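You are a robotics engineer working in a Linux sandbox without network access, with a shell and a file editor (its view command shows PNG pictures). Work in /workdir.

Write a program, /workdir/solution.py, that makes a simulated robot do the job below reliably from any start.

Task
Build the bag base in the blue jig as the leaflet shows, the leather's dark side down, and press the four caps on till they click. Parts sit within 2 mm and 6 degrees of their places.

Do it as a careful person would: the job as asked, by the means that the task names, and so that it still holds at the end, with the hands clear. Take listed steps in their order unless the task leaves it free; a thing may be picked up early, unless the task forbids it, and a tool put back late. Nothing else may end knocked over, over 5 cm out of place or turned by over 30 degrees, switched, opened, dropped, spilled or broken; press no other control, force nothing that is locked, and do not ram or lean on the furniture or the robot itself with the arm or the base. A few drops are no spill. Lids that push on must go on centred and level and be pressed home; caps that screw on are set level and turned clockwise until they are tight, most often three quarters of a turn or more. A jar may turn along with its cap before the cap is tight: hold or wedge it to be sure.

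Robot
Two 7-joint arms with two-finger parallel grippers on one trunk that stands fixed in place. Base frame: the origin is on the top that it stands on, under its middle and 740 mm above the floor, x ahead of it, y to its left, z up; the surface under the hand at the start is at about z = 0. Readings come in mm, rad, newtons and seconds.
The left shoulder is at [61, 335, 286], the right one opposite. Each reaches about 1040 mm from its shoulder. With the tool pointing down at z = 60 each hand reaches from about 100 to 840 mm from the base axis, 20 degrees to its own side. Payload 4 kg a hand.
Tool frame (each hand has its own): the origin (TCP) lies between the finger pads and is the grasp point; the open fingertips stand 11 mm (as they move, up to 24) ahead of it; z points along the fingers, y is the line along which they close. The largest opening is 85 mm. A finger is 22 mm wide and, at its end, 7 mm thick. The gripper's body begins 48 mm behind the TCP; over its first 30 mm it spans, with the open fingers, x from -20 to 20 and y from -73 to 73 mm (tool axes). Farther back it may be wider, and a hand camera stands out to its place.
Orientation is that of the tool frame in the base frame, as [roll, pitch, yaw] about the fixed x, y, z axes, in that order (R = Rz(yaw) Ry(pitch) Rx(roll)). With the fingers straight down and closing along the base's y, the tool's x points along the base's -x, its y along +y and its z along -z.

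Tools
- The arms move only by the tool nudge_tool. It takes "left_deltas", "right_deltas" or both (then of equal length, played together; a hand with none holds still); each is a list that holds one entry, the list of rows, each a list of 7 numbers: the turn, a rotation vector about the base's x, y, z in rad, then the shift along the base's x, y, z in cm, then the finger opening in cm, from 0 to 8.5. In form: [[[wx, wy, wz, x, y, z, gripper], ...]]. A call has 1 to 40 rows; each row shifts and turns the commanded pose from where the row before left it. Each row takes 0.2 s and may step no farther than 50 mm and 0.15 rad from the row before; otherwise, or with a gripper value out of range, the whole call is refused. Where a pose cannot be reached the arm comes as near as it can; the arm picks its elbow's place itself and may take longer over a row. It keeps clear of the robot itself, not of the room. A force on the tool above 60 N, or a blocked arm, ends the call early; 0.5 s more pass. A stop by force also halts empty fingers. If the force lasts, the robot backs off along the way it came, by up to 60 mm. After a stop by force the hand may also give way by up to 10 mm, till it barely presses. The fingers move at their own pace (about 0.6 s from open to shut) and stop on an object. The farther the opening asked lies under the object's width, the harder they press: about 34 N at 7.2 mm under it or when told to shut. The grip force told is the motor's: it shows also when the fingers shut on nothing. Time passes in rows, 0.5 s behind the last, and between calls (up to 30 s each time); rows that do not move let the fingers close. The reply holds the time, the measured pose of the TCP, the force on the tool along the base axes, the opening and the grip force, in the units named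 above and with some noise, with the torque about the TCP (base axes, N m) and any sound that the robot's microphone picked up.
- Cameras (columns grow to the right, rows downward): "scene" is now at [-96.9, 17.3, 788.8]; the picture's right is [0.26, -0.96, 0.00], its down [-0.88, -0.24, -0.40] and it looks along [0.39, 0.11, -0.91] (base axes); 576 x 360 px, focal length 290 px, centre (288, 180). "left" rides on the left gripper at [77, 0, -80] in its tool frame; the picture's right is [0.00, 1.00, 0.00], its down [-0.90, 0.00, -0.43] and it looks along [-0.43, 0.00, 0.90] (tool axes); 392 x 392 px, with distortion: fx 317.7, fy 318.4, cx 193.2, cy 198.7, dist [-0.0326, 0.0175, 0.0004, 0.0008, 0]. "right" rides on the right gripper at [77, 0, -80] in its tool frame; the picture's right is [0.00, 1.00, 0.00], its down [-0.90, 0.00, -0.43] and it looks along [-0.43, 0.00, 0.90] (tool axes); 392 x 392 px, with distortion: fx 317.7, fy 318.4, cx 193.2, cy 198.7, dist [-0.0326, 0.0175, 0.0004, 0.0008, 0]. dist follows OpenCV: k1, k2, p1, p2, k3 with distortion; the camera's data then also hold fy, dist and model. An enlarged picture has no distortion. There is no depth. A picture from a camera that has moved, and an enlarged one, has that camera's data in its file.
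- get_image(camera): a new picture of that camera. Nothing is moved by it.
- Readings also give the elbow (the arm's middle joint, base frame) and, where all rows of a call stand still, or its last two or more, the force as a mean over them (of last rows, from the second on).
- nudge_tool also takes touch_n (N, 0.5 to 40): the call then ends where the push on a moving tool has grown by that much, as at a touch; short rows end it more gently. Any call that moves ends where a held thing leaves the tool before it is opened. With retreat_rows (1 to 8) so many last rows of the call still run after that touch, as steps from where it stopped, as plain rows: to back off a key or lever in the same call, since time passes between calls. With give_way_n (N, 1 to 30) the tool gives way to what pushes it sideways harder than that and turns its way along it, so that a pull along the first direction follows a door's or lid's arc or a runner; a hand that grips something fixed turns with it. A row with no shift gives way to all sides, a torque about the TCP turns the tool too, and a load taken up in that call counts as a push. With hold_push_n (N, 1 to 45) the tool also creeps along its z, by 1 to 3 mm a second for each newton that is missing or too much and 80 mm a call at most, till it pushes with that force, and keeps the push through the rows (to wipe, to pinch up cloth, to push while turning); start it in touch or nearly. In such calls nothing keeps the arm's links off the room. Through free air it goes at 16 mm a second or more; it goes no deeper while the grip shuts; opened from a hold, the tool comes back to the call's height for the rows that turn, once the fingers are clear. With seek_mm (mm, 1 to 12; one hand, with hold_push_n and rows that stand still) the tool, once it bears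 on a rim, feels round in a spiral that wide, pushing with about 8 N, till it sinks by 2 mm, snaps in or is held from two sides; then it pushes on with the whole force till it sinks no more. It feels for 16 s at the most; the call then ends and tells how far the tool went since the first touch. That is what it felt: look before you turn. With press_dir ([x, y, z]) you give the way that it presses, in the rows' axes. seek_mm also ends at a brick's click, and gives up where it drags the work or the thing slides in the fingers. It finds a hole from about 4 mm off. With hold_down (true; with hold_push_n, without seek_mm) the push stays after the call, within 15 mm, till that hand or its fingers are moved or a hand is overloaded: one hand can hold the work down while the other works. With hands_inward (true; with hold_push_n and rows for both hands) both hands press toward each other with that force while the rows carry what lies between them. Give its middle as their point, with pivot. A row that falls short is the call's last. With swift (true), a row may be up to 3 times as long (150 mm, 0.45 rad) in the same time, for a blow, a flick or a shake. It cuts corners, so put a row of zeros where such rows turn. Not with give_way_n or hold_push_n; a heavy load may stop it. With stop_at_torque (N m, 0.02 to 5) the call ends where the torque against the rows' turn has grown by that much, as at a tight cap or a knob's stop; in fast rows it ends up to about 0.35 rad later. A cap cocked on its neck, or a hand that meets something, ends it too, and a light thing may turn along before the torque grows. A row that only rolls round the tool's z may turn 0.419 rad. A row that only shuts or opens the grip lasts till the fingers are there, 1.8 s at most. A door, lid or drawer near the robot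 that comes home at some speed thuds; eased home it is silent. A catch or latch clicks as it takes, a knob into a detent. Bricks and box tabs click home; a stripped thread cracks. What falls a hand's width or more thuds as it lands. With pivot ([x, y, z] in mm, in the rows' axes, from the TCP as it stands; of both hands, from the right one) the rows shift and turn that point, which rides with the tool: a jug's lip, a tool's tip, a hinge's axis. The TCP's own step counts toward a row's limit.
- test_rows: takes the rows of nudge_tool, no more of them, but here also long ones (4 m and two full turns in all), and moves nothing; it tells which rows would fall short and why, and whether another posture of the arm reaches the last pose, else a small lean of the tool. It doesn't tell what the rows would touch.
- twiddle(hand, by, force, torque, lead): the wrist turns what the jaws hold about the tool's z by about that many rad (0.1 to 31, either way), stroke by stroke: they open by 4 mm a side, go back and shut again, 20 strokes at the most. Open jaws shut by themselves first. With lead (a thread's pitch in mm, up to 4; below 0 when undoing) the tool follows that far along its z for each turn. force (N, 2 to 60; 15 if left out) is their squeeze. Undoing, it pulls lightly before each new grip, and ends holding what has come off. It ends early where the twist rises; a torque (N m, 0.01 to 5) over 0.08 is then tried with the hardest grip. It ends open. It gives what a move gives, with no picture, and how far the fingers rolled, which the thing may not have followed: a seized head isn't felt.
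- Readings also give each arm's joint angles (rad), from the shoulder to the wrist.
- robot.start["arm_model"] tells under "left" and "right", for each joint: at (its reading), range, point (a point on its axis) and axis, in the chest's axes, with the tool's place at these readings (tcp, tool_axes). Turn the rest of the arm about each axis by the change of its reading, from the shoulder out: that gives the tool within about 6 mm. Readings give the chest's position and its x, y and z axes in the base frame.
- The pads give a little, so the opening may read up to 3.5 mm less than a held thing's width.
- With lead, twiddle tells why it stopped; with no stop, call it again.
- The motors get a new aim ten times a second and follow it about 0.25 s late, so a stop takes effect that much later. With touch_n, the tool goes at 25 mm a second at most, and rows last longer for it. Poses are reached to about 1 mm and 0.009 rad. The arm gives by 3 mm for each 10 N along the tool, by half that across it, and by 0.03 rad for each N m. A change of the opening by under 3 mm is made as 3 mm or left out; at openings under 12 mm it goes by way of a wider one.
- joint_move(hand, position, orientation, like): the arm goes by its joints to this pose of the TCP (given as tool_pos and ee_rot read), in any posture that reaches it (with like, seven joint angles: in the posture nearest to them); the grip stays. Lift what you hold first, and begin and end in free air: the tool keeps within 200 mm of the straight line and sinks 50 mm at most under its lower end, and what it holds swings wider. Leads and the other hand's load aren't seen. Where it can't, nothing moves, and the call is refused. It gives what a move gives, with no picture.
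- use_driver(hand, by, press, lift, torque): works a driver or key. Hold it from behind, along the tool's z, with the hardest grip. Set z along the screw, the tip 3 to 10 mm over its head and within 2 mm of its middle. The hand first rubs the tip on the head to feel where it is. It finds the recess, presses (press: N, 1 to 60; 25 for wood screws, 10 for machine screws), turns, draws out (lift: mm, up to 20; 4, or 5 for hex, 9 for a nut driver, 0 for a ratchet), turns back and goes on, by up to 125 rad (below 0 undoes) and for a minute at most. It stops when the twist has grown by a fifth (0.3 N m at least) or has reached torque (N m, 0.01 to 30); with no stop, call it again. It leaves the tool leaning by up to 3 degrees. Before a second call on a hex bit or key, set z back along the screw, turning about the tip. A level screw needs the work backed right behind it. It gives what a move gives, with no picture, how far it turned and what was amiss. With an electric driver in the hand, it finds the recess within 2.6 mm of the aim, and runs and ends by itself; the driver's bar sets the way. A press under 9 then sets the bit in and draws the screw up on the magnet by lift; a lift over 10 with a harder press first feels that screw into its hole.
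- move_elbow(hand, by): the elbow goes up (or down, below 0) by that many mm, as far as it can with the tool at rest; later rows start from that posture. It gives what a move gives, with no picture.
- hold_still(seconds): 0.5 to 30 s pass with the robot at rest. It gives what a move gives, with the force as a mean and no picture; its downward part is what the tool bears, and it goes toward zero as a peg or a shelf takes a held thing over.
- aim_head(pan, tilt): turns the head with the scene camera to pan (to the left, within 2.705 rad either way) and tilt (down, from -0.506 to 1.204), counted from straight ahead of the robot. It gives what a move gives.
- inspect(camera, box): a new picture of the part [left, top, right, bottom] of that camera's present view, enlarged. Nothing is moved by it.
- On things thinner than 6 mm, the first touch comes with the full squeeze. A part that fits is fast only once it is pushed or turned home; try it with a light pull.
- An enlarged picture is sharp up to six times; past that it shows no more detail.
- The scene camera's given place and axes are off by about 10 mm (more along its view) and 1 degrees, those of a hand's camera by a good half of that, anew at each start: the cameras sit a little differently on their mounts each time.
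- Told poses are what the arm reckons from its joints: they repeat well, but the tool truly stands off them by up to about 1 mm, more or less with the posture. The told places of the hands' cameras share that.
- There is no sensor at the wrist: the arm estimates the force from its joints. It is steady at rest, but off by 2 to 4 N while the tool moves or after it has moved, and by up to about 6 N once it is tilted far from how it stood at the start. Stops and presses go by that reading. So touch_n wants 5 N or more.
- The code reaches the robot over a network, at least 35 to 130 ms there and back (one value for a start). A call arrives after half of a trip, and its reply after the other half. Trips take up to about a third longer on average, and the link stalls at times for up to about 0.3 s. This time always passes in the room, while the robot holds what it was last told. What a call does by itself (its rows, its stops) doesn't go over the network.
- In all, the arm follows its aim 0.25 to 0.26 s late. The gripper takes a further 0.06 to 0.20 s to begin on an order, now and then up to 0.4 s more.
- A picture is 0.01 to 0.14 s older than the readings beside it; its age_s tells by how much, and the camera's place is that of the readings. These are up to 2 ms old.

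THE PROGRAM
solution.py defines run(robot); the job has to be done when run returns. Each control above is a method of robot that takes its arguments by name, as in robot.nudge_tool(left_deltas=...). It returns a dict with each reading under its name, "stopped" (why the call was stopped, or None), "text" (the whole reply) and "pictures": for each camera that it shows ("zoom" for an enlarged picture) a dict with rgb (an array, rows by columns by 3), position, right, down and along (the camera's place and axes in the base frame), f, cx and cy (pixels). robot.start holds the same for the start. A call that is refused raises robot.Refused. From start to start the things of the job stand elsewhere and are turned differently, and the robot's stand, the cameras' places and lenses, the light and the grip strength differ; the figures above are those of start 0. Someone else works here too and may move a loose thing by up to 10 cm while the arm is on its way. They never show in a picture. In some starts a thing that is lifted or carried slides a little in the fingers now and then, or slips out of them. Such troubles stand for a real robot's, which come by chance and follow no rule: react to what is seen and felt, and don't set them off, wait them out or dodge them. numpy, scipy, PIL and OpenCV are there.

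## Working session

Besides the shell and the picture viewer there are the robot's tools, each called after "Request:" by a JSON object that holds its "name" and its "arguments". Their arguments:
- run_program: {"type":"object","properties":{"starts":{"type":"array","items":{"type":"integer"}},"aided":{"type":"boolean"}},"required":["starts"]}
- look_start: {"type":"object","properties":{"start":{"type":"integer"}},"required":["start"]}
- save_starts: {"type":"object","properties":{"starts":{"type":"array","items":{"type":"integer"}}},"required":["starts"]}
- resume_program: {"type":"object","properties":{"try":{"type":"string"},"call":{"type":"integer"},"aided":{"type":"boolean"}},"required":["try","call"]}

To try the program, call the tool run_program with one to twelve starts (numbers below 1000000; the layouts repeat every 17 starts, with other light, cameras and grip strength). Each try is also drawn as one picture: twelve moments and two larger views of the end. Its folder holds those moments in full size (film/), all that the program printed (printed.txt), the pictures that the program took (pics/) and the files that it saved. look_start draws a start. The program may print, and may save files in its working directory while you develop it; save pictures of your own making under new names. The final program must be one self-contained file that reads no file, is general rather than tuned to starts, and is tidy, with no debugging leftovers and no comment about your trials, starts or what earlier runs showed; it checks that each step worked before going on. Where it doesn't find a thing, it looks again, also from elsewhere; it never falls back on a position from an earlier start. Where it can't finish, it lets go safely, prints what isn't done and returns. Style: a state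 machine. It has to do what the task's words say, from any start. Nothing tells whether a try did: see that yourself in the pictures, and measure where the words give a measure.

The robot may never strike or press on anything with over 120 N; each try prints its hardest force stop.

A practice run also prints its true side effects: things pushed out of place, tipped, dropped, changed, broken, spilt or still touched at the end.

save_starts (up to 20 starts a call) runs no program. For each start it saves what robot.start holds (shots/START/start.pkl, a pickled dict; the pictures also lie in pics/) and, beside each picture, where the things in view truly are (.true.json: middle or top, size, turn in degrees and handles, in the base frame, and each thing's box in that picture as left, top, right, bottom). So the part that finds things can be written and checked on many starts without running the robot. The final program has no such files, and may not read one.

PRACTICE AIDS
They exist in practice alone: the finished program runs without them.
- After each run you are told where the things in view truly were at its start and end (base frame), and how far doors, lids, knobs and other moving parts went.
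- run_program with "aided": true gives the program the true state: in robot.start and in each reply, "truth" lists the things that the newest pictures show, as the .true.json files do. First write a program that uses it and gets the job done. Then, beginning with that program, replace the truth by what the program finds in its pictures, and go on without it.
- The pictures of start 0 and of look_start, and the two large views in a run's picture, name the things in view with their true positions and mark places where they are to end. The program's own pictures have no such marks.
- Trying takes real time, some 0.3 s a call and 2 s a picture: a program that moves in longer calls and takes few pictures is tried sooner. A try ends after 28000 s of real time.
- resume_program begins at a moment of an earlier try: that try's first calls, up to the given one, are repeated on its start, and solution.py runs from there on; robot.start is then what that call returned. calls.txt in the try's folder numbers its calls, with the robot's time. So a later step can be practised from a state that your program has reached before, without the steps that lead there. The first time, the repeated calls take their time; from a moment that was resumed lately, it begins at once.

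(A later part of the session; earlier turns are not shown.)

Request:
{"name": "run_program", "arguments": {"starts": [1], "aided": true}}

```text
start 1: the program ran to its end; ended at 1 s after 8 calls; force stops 0; side effects: none; picture: runs/003_start1/film.png
truly, at the start (base frame, mm): brown leather panel middle [348.0, 223.0, 23.0], turned -90.0 degrees; grey stiffener panel middle [172.0, 223.0, 23.0], turned -90.0 degrees; red lining panel middle [260.0, 223.0, 23.0], turned -90.0 degrees; brass bag foot middle [408.0, -203.0, 7.0], turned -91.0 degrees; silver rivet cap middle [290.0, -237.0, 19.0], turned -90.0 degrees; silver rivet cap middle [290.0, -287.0, 19.0], turned -90.0 degrees; silver rivet cap middle [290.0, -337.0, 19.0], turned -90.0 degrees; silver rivet cap middle [290.0, -387.0, 19.0], turned -90.0 degrees; bag base leaflet middle [526.0, 239.0, 133.0], turned -93.0 degrees; thread spool middle [635.0, -407.0, 32.0], turned -90.0 degrees; thread spool middle [650.0, -487.0, 32.0], turned -90.0 degrees; bag base board middle [260.0, -47.0, 11.0], turned -90.0 degrees; thread spool middle [640.0, -567.0, 32.0], turned -90.0 degrees; blue base jig middle [220.0, -47.0, 19.0], turned -90.0 degrees
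truly, at the end (base frame, mm): brown leather panel middle [348.0, 223.0, 23.0], turned -90.0 degrees; grey stiffener panel middle [172.0, 223.0, 23.0], turned -90.0 degrees; red lining panel middle [260.0, 223.0, 23.0], turned -90.0 degrees; brass bag foot middle [112.0, -139.0, 12.0], turned -33.0 degrees; brass bag foot middle [189.0, -197.0, 21.0], turned 110.0 degrees; brass bag foot middle [191.0, -359.0, 21.0], turned -80.0 degrees; brass bag foot middle [408.0, -203.0, 7.0], turned -91.0 degrees; silver rivet cap middle [290.0, -237.0, 19.0], turned -90.0 degrees; silver rivet cap middle [290.0, -287.0, 19.0], turned -90.0 degrees; silver rivet cap middle [290.0, -337.0, 19.0], turned -90.0 degrees; silver rivet cap middle [290.0, -387.0, 19.0], turned -90.0 degrees; bag base leaflet middle [526.0, 239.0, 133.0], turned -93.0 degrees; thread spool middle [635.0, -407.0, 32.0], turned -90.0 degrees; thread spool middle [650.0, -487.0, 32.0], turned -90.0 degrees; bag base board middle [260.0, -47.0, 11.0], turned -90.0 degrees; thread spool middle [640.0, -567.0, 32.0], turned -90.0 degrees
an, tilt', 'truth', 'pictures', 'arm_model'])
[{'name': 'brown leather panel', 'centre': [348.0, 223.0, 23.0], 'size': [200.0, 56.0, 4.0], 'yaw': -90.0, 'tilt': 0, 'foot_top_z': [21.0, 25.0]}, {'name': 'grey stiffener panel', 'centre': [172.0, 223.0, 23.0], 'size': [200.0, 56.0, 3.0], 'yaw': -90.0, 'tilt': 0, 'foot_top_z': [21.0, 24.0]}, {'name': 'red lining panel', 'centre': [260.0, 223.0, 23.0], 'size': [200.0, 56.0, 3.0], 'yaw': -90.0, 'tilt': 0, 'foot_top_z': [21.0, 24.0]}, {'name': 'brass bag foot', 'centre': [408.0, -203.0, 7.0], 'size': [15.0, 15.0, 24.0], 'yaw': -91.0, 'tilt': 90, 'foot_top_z': [-3.0, 18.0]}, {'name': 'silver rivet cap', 'centre': [290.0, -237.0, 19.0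], 'size': [15.0, 15.0, 8.0], 'yaw': -90.0, 'tilt': 0, 'foot_top_z': [15.0, 24.0]}, {'name': 'silver rivet cap', 'centre': [290.0, -287.0, 19.0], 'size': [15.0, 15.0, 8.0], 'yaw': -90.0, 'tilt': 0, 'foot_top_z': [15.0, 24.0]}, {'name': 'silver rivet cap', 'centre': [290.0, -337.0, 19.0], 'size': [15.0, 15.0, 8.0], 'yaw': -90.0, 'tilt': 0, 'foot_top_z': [15.0, 24.0]}, {'name': 'silver rivet cap', 'centre': [290.0, -387.0, 19.0], 'size': [15.0, 15.0, 8.0], 'yaw': -90.0, 'tilt': 0, 'foot_top_z': [15.0, 24.0]}, {'name': 'bag base leaflet', 'centre': [526.0, 239.0, 133.0], 'size': [420.0, 193.0, 265.0], 'yaw': -93.0, 'tilt': 0, 'foot_top_z': [0.0, 265.0]}, {'name': 'thread spool', 'centre': [635.0, -407.0, 32.0], 'size': [42.0, 42.0, 64.0], 'yaw': -90.0, 'tilt': 0, 'foot_top_z': [0.0, 65.0]}, {'name': 'thread spool', 'centre': [650.0, -487.0, 32.0], 'size': [42.0, 42.0, 64.0], 'yaw': -90.0, 'tilt': 0, 'foot_top_z': [0.0, 65.0]}, {'name': 'bag base board', 'centre': [260.0, -47.0, 11.0], 'size': [780.0, 250.0, 21.0], 'yaw': -90.0, 'tilt': 0, 'foot_top_z': [0.0, 21.0]}, {'name': 'thread spool', 'centre': [640.0, -567.0, 32.0], 'size': [42.0, 42.0, 64.0], 'yaw': -90.0, 'tilt': 0, 'foot_top_z': [0.0, 65.0]}, {'name': 'blue base jig', 'centre': [220.0, -47.0, 19.0], 'size': [240.0, 90.0, 19.0], 'yaw': -90.0, 'tilt': 0, 'foot_top_z': [9.0, 28.0]}]
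['Refused', '__class__', '__delattr__', '__dict__', '__dir__', '__doc__', '__eq__', '__firstlineno__', '__format__', '__ge__', '__getattr__', '__getattribute__', '__getstate__', '__gt__', '__hash__', '__init__', '__init_subclass__', '__le__', '__lt__', '__module__', '__ne__', '__new__', '__reduce__', '__reduce_ex__', '__repr__', '__setattr__', '__sizeof__', '__static_attributes__', '__str__', '__subclasshook__', '__weakref__', '_answer', '_n', 'start']
```

```bash
cd /workdir; ls -R runs/003_start1; head -c 3500 runs/003_start1/printed.txt; cat runs/003_start1/calls.txt
```

```text
runs/003_start1:
calls.txt
caps.png
film
film.png
jig.png
leaf.png
leaf1.png
leaf2.png
leaf3.png
leaf4.png
panels.png
pics
printed.txt
solution.py

runs/003_start1/film:
00_0s.png
01_0s.png
02_0s.png
03_0s.png
04_0s.png
05_0s.png
06_1s.png
07_1s.png
08_1s.png
09_1s.png
10_1s.png
11_1s.png

runs/003_start1/pics:
000_left.json
000_left.png
000_right.json
000_right.png
000_scene.json
000_scene.png
001_zoom.json
001_zoom.png
002_zoom.json
002_zoom.png
003_zoom.json
003_zoom.png
004_zoom.json
004_zoom.png
005_zoom.json
005_zoom.png
006_zoom.json
006_zoom.png
007_zoom.json
007_zoom.png
008_zoom.json
008_zoom.png
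leaf (360, 576, 3) {'position': array([-89.8,  -3.8, 787. ]), 'right': array([-0.0537, -0.9986,  0.    ]), 'down': array([-0.8988,  0.0483, -0.4357]), 'along': array([ 0.4351, -0.0234, -0.9001]), 'f': 950.2, 'cx': 608.7, 'cy': 441.8, 'age_s': 0.031}
3.27 times; it has an f, cx and cy of its own
leaf1 (360, 576, 3) {'position': array([-89.8,  -3.8, 787. ]), 'right': array([-0.0536, -0.9986,  0.    ]), 'down': array([-0.8988,  0.0483, -0.4357]), 'along': array([ 0.4351, -0.0234, -0.9001]), 'f': 1858.2, 'cx': 1171.2, 'cy': 788.0, 'age_s': 0.022}
leaf2 (360, 576, 3) {'position': array([-89.8,  -3.8, 787. ]), 'right': array([-0.0536, -0.9986,  0.    ]), 'down': array([-0.8988,  0.0483, -0.4357]), 'along': array([ 0.4351, -0.0234, -0.9001]), 'f': 1858.2, 'cx': 659.2, 'cy': 788.0, 'age_s': 0.045}
leaf3 (360, 576, 3) {'position': array([-89.8,  -3.8, 787. ]), 'right': array([-0.0536, -0.9986,  0.    ]), 'down': array([-0.8988,  0.0483, -0.4357]), 'along': array([ 0.4351, -0.0234, -0.9001]), 'f': 1967.5, 'cx': 1172.3, 'cy': 532.4, 'age_s': 0.022}
leaf4 (360, 576, 3) {'position': array([-89.8,  -3.8, 787. ]), 'right': array([-0.0536, -0.9986,  0.    ]), 'down': array([-0.8988,  0.0483, -0.4357]), 'along': array([ 0.4351, -0.0234, -0.9001]), 'f': 1967.5, 'cx': 664.1, 'cy': 532.4, 'age_s': 0.022}
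panels (360, 576, 3) {'position': array([-89.8,  -3.8, 787. ]), 'right': array([-0.0536, -0.9986,  0.    ]), 'down': array([-0.8988,  0.0483, -0.4357]), 'along': array([ 0.4351, -0.0234, -0.9001]), 'f': 1100.2, 'cx': 583.6, 'cy': 113.7, 'age_s': 0.046}
jig (360, 576, 3) {'position': array([-89.8,  -3.8, 787. ]), 'right': array([-0.0536, -0.9986,  0.    ]), 'down': array([-0.8988,  0.0483, -0.4357]), 'along': array([ 0.4351, -0.0234, -0.9001]), 'f': 1393.6, 'cx': 230.4, 'cy': 48.0, 'age_s': 0.023}
caps (360, 576, 3) {'position': array([-89.8,  -3.8, 787. ]), 'right': array([-0.0536, -0.9986,  0.    ]), 'down': array([-0.8988,  0.0483, -0.4357]), 'along': array([ 0.4351, -0.0234, -0.9001]), 'f': 950.2, 'cx': -13.1, 'cy': 147.3, 'age_s': 0.023}
dict_keys(['stopped', 'text', 't', 'left_tool_pos', 'left_ee_rot', 'left_wrist_force', 'left_wrist_torque', 'left_finger_gap', 'left_gripper_force', 'left_joint angles', 'left_elbow', 'right_tool_pos', 'right_ee_rot', 'right_wrist_force', 'right_wrist_torque', 'right_finger_gap', 'right_gripper_force', 'right_joint angles', 'right_elbow', 'chest position', 'chest axes', 'head pan, tilt', 'truth', 'pictures', 'arm_model'])
[{'name': 'brown leather panel', 'centre': [348.0, 223.0, 23.0], 'size': [200.0, 56.0, 4.0], 'yaw': -90.0, 'tilt': 0, 'foot_top_z': [21.0, 25.0]}, {'name': 'grey stiffener panel', 'centre': [172.0, 223.0, 23.0], 'size': [200.0, 56.0, 3.0], 'yaw': -90.0, 'tilt': 0, 'foot_top_z': [21.0, 24.0]}, {'name': 'red lining panel', 'centre': [260.0, 223.0, 23.0], 'size': [200.0, 56.0, 3.0], 'yaw': -90.0, 'tilt': 0, 'foot_top_z': [21.0, 24.0]}, {'name': 'brass bag foot', 'centre': [408.0, -203.0, 7.0], 'size': [15.0, 15.0, 24.0], 'yaw': -91.0, 'tilt': 90, 'foot_top_z': [-3.0, 18.0]}, {'name': 'silver rivet cap', 'centre': [290.0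, -237.0, 19.0], 'size': [15.0, 15.0, 8.0], 'yaw': -90.0, 'tilt': 0, 'foot_top_z': [15.0, 24.0]}, {'name': 'silver rivet cap', 'centre': [290.0, -287.0, 19.0], 'size': [15.0, 15.0, 8.0], 'yaw': -90.0, 'tilt': 0, 'foot_top_z': [15.0, 24.0]}, {'name': 'silver rivet cap', 'centre': [290.0, -337.0, 19.0], 'size': [15.0, 15.0, 8.0], 'yaw': -90.0, 'tilt': 0, 'foot_top_z': [15.0, 24.0]}, {'name':1 0.1 s inspect
2 0.2 s inspect
3 0.4 s inspect
4 0.7 s inspect
5 0.8 s inspect
6 1.0 s inspect
7 1.2 s inspect
8 1.4 s inspect
```

```bash
cd /workdir; cat > mont.py <<'EOF'
import sys
from PIL import Image, ImageDraw
out=sys.argv[1]; cols=int(sys.argv[2]); sc=float(sys.argv[3]); fs=sys.argv[4:]
ims=[Image.open(f).convert('RGB') for f in fs]
ims=[i.resize((int(i.width*sc),int(i.height*sc)),Image.LANCZOS) for i in ims]
w=max(i.width for i in ims);h=max(i.height for i in ims)
W=Image.new('RGB',(w*cols,h*((len(ims)+cols-1)//cols)))
for k,i in enumerate(ims):
    W.paste(i,((k%cols)*w,(k//cols)*h))
    ImageDraw.Draw(W).text(((k%cols)*w+3,(k//cols)*h+3),fs[k].split('/')[-1],fill=(255,255,0))
W.save(out)
EOF
cd runs/003_start1; python3 ../../mont.py /tmp/a.png 2 1.5 leaf1.png leaf2.png leaf3.png leaf4.png;  python3 ../../mont.py /tmp/b.png 2 1.5 leaf.png panels.png jig.png caps.png
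```

```text
(no output)
```

View /tmp/a.png

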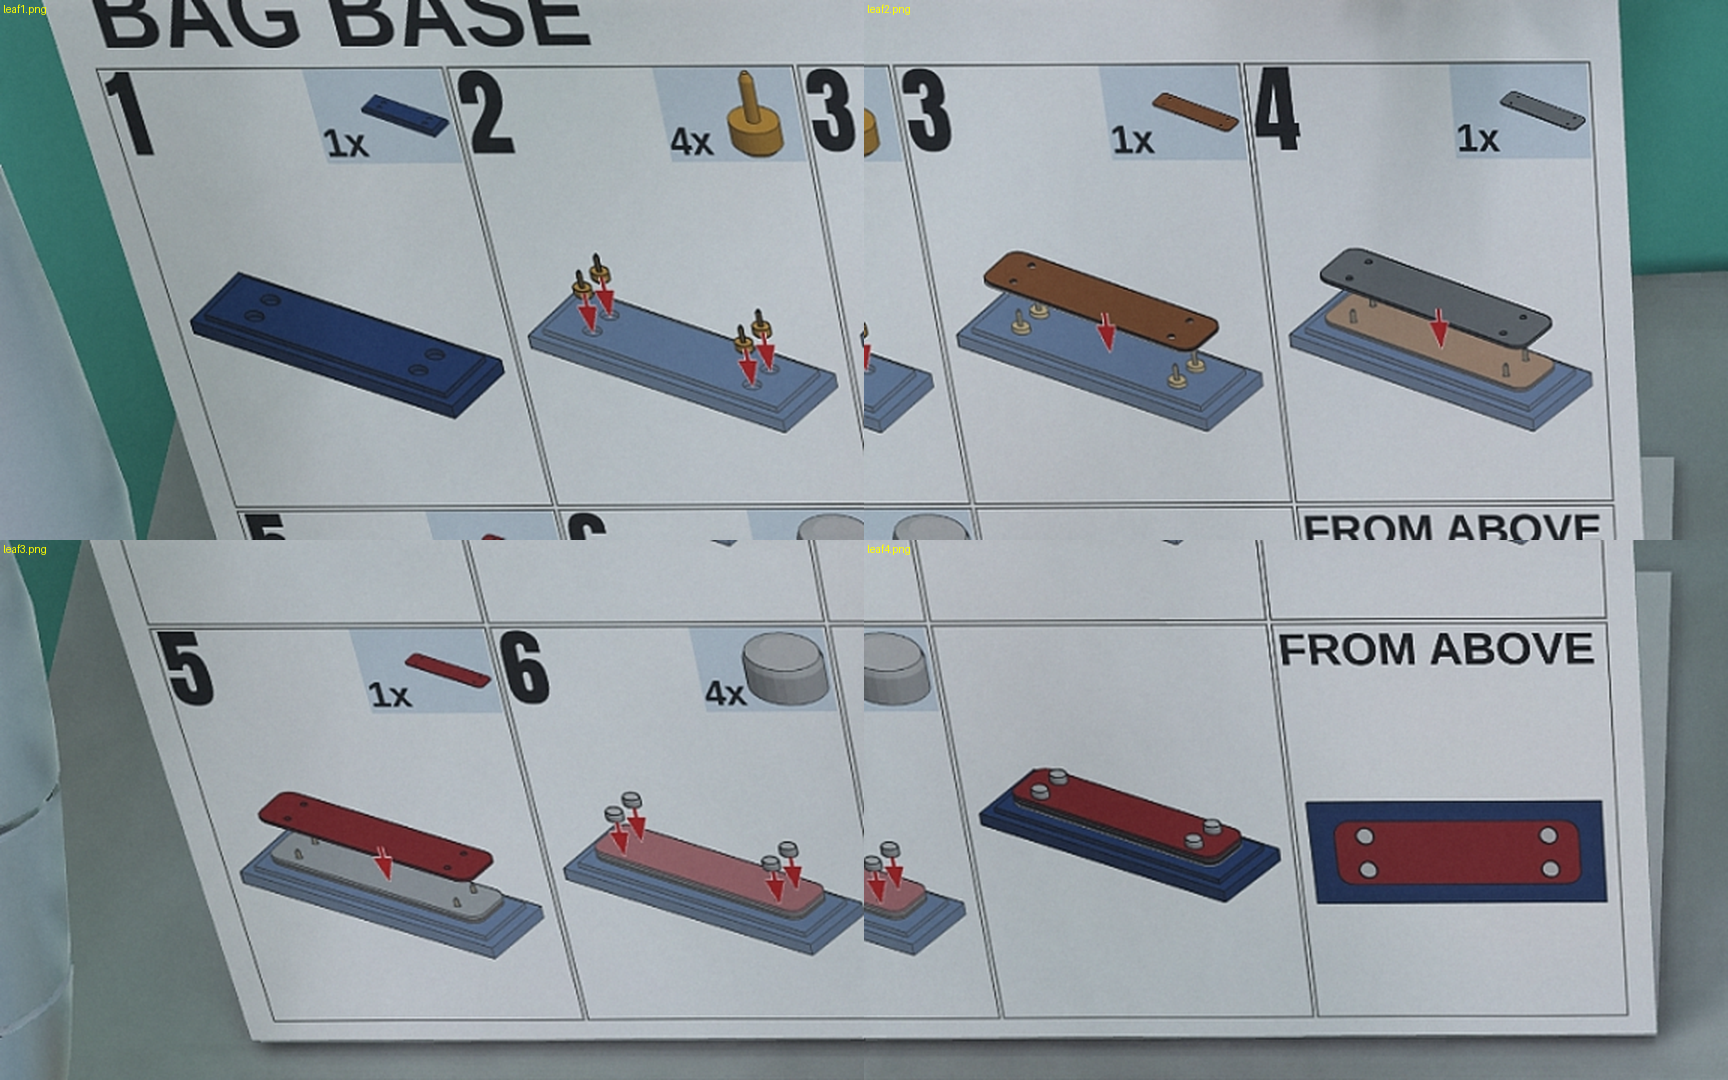

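View /tmp/b.png

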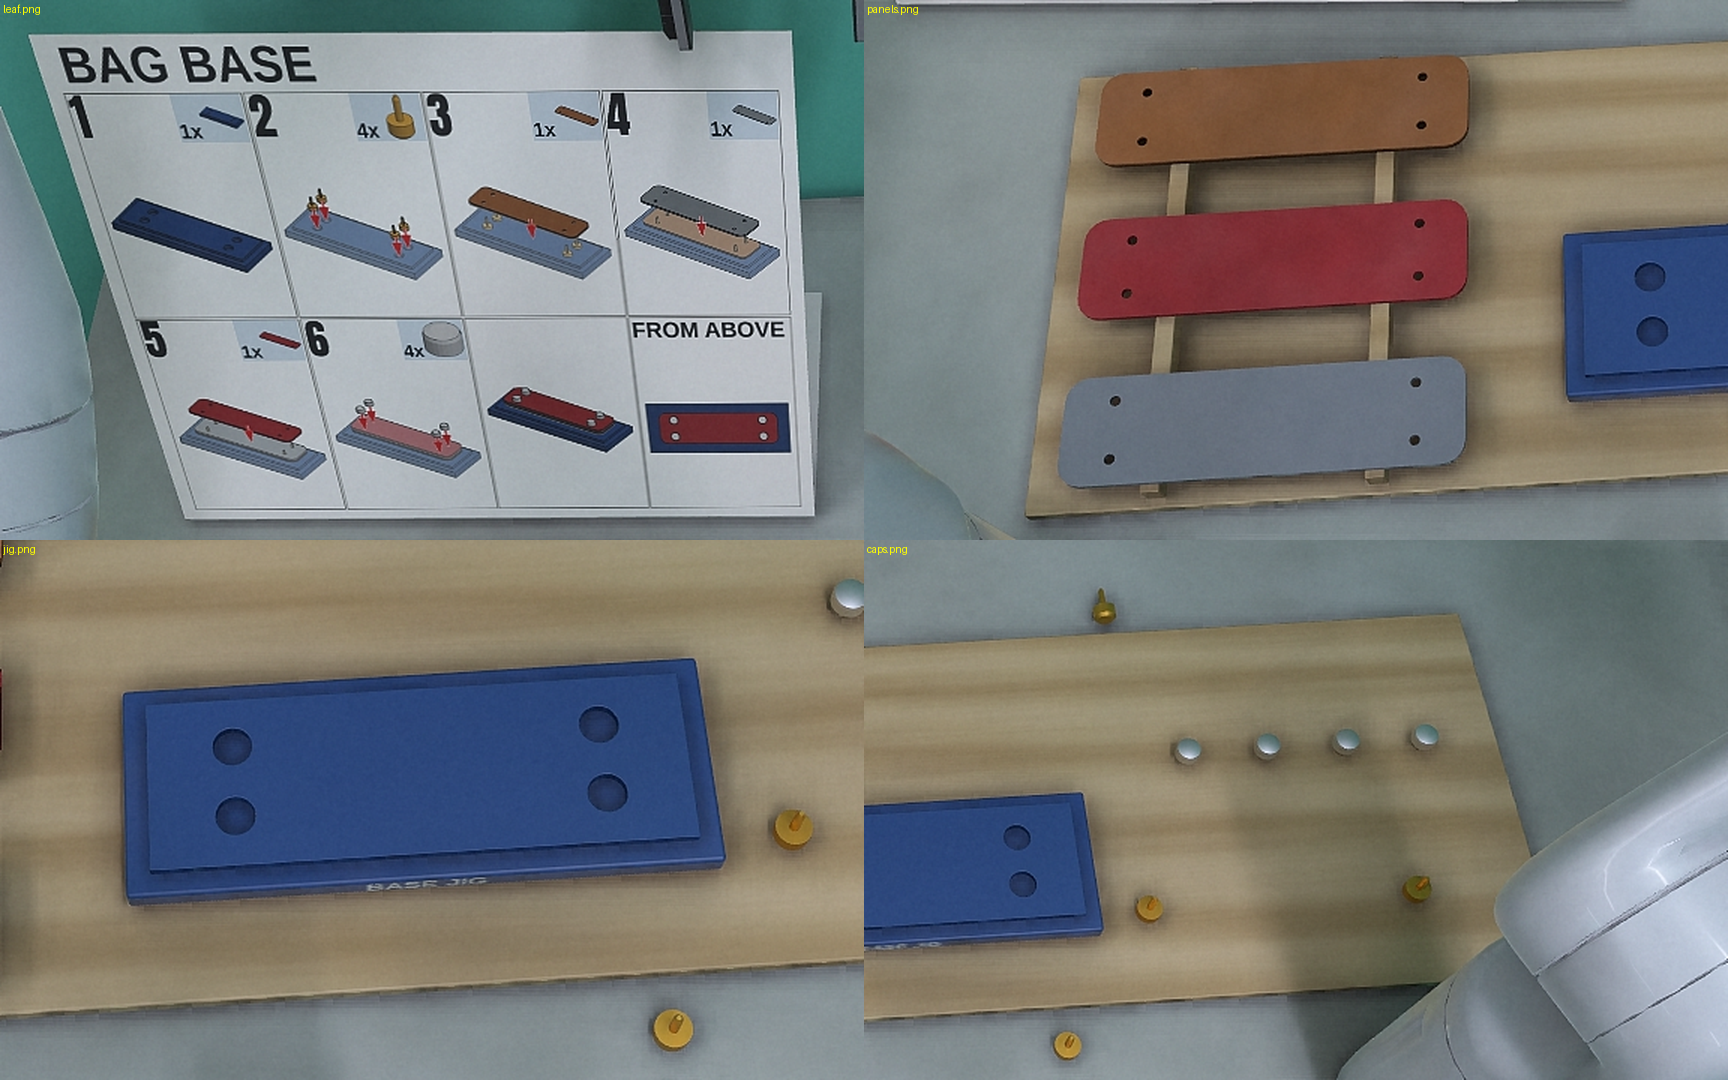

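```bash
cd /workdir; cat > solution.py <<'EOF'
import numpy as np, json
def run(robot):
    r=robot.aim_head(pan=-0.25, tilt=1.2)
    p=robot.get_image(camera='scene')['pictures']['scene']
    def pr(P):
        d=np.array(P)-p['position']
        return p['cx']+p['f']*d@p['right']/(d@p['along']), p['cy']+p['f']*d@p['down']/(d@p['along'])
    seen={}
    for x in (150,350):
      for y in (0,-280):
        u,v=pr([x,y,10]); w=200*p['f']/850
        r=robot.inspect(camera='scene',box=[int(u-w),int(v-w*0.625),int(u+w),int(v+w*0.625)])
        for t in r['truth']:
            if 'foot' in t['name'] or 'jig' in t['name']: seen[tuple(t['centre'])]=(t['name'],t['yaw'],t['tilt'])
    json.dump([(k,v) for k,v in seen.items()],open('feet.json','w'))
EOF
cat > kin.py <<'EOF'
import numpy as np, pickle
from scipy.spatial.transform import Rotation as Ro
d=pickle.load(open('/workdir/shots/0/start.pkl','rb'))
class Kin:
    def __init__(s,start,side):
        m=start['arm_model'][side]
        C=np.array(start['chest axes']).T; c=np.array(start['chest position'])
        s.q0=np.array(m['at']); s.rng=np.array(m['range'])
        s.pt=np.array(m['point'])@C.T+c; s.ax=np.array(m['axis'])@C.T
        s.ax/=np.linalg.norm(s.ax,axis=1)[:,None]
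        s.tcp=C@np.array(m['tcp'])+c; s.R0=C@np.array(m['tool_axes']).T
    def fk(s,q):
        R=np.eye(3); t=np.zeros(3); pts=[];axs=[]
        Rs=Ro.from_rotvec(s.ax*(q-s.q0)[:,None]).as_matrix()
        for i in range(7):
            pts.append(R@s.pt[i]+t); axs.append(R@s.ax[i])
            t=t+R@(s.pt[i]-Rs[i]@s.pt[i]); R=R@Rs[i]
        return R@s.tcp+t,R@s.R0,np.array(pts),np.array(axs)
EOF
python3 -c "
from kin import *
np.set_printoptions(precision=2,suppress=True)
for side in ('left','right'):
    k=Kin(d,side)
    p,R,pts,axs=k.fk(np.zeros(7)); print(p,R,pts,axs,sep='\n')
for s in range(17):
    e=pickle.load(open(f'/workdir/shots/{s}/start.pkl','rb'))
    print(s,e['left_joint angles'],e['right_joint angles'],Kin(d,'left').fk(np.array(e['left_joint angles']))[0]-e['left_tool_pos'],Kin(d,'right').fk(np.array(e['right_joint angles']))[0]-e['right_tool_pos'])
"
```

```text
[  60.2   328.64 1330.39]
[[-1. -0.  0.]
 [ 0. -1.  0.]
 [ 0.  0.  1.]]
[[  60.33  329.88  157.5 ]
 [  60.36  335.24  285.8 ]
 [  60.28  341.64  496.18]
 [  60.3   335.26  706.54]
 [  60.25  328.89  915.01]
 [  60.26  328.73 1020.89]
 [  60.26  328.59 1188.39]]
[[ 0.  0. -1.]
 [ 0.  1.  0.]
 [-0. -0.  1.]
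 [ 0.  1.  0.]
 [-0.  0.  1.]
 [ 0.  1. -0.]
 [ 0.  0.  1.]]
[  60.15 -328.75 1330.41]
[[-1. -0. -0.]
 [ 0. -1. -0.]
 [-0. -0.  1.]]
[[  60.07 -330.12  157.5 ]
 [  60.08 -335.45  285.8 ]
 [  60.01 -341.85  496.19]
 [  60.03 -335.5   706.54]
 [  59.96 -329.11  914.88]
 [  60.03 -328.93 1020.91]
 [  60.09 -328.76 1188.31]]
[[ 0.  0.  1.]
 [ 0.  1.  0.]
 [-0.  0. -1.]
 [ 0.  1.  0.]
 [ 0.  0. -1.]
 [ 0.  1. -0.]
 [ 0.  0. -1.]]
0 [0.147, 0.384, -0.55, 1.426, 0.201, 1.388, 2.443] [-0.449, 0.555, -1.087, 1.51, 0.497, 1.375, 2.468] [-0.19 -0.35 -0.14] [ 0.26 -0.1  -0.13]
1 [0.391, 0.667, -0.344, 0.981, 0.209, 1.524, 2.466] [2.0, -0.691, 1.318, 1.719, 0.668, 1.614, 2.423] [-0.49 -0.51 -0.28] [ 0.02 -0.23 -0.08]
2 [0.309, 0.405, -0.377, 1.389, 0.148, 1.375, 2.454] [0.775, 0.438, 1.363, 1.555, -0.429, 1.496, -2.539] [ 0.28 -0.17 -0.02] [ 0.25 -0.02 -0.05]
3 [-0.094, 0.253, -0.574, 1.688, 0.143, 1.244, 2.628] [-0.223, 0.295, -0.812, 1.567, 0.218, 1.37, 2.531] [ 0.44 -0.08 -0.39] [0.36 0.01 0.33]
4 [-0.11, 0.407, -0.789, 1.642, 0.307, 1.218, 2.396] [-0.497, 0.403, -0.876, 1.632, 0.323, 1.26, 2.702] [ 0.65 -0.41  0.32] [-0.08 -0.83 -0.28]
5 [0.353, 0.4, -0.346, 1.25, 0.133, 1.513, 2.459] [2.058, -0.534, 1.26, 1.747, 0.506, 1.571, 2.299] [ 0.16 -0.47  0.38] [0.49 0.27 0.24]
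6 [0.595, 0.227, -0.126, 1.503, 0.03, 1.412, 2.419] [-0.801, 0.342, -1.391, 1.702, 0.342, 1.388, 2.496] [ 0.21 -0.24  0.78] [-0.33 -0.69 -0.24]
7 [0.133, 0.41, -0.555, 1.529, 0.222, 1.269, 2.424] [-0.785, 0.312, -1.346, 1.688, 0.309, 1.389, 2.534] [-0.11 -0.3   0.15] [ 0.04 -0.24 -0.09]
8 [0.567, 0.562, -0.311, 0.946, 0.162, 1.651, 2.321] [0.284, 0.515, 0.88, 1.501, -0.403, 1.316, -2.505] [ 0.31 -0.58 -0.18] [0.12 0.14 0.02]
9 [0.717, 0.466, 0.117, 1.084, -0.051, 1.595, 2.529] [0.312, 0.199, 0.876, 1.588, -0.155, 1.426, -2.567] [ 0.39  0.03 -0.44] [ 0.24 -0.48  0.33]
10 [0.063, 0.237, -0.438, 1.499, 0.101, 1.429, 2.637] [-0.511, 0.494, -1.107, 1.454, 0.44, 1.463, 2.546] [-0.09 -0.04  0.45] [-0.22  0.19 -0.01]
11 [0.229, 0.389, -0.44, 1.464, 0.168, 1.325, 2.464] [-0.791, 0.632, -1.506, 1.571, 0.632, 1.534, 2.41] [-0.06 -0.62  0.57] [ 0.21 -0.5  -0.27]
12 [0.401, 0.494, -0.337, 1.424, 0.166, 1.251, 2.388] [0.515, 0.506, 1.051, 1.534, -0.445, 1.36, -2.569] [0.56 0.09 0.13] [-0.23 -0.15 -0.03]
13 [0.124, 0.377, -0.506, 1.585, 0.19, 1.23, 2.478] [-0.452, 0.527, -1.033, 1.539, 0.457, 1.337, 2.508] [0.21 0.11 0.16] [-0.06  0.1  -0.03]
14 [-0.073, 0.243, -0.606, 1.463, 0.138, 1.478, 2.611] [-0.066, 0.361, -0.702, 1.613, 0.244, 1.257, 2.461] [ 0.34 -0.36 -0.01] [-0.24  0.1   0.03]
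15 [-0.286, 0.51, -0.866, 1.468, 0.391, 1.346, 2.536] [-0.044, 0.358, -0.677, 1.599, 0.232, 1.267, 2.47] [-0.07  0.49 -0.65] [ 0.02 -0.19 -0.15]
16 [-0.096, 0.274, -0.597, 1.693, 0.162, 1.223, 2.601] [-0.312, 0.269, -0.869, 1.571, 0.208, 1.398, 2.566] [0.85 0.   0.32] [ 0.17 -0.33 -0.79]
```

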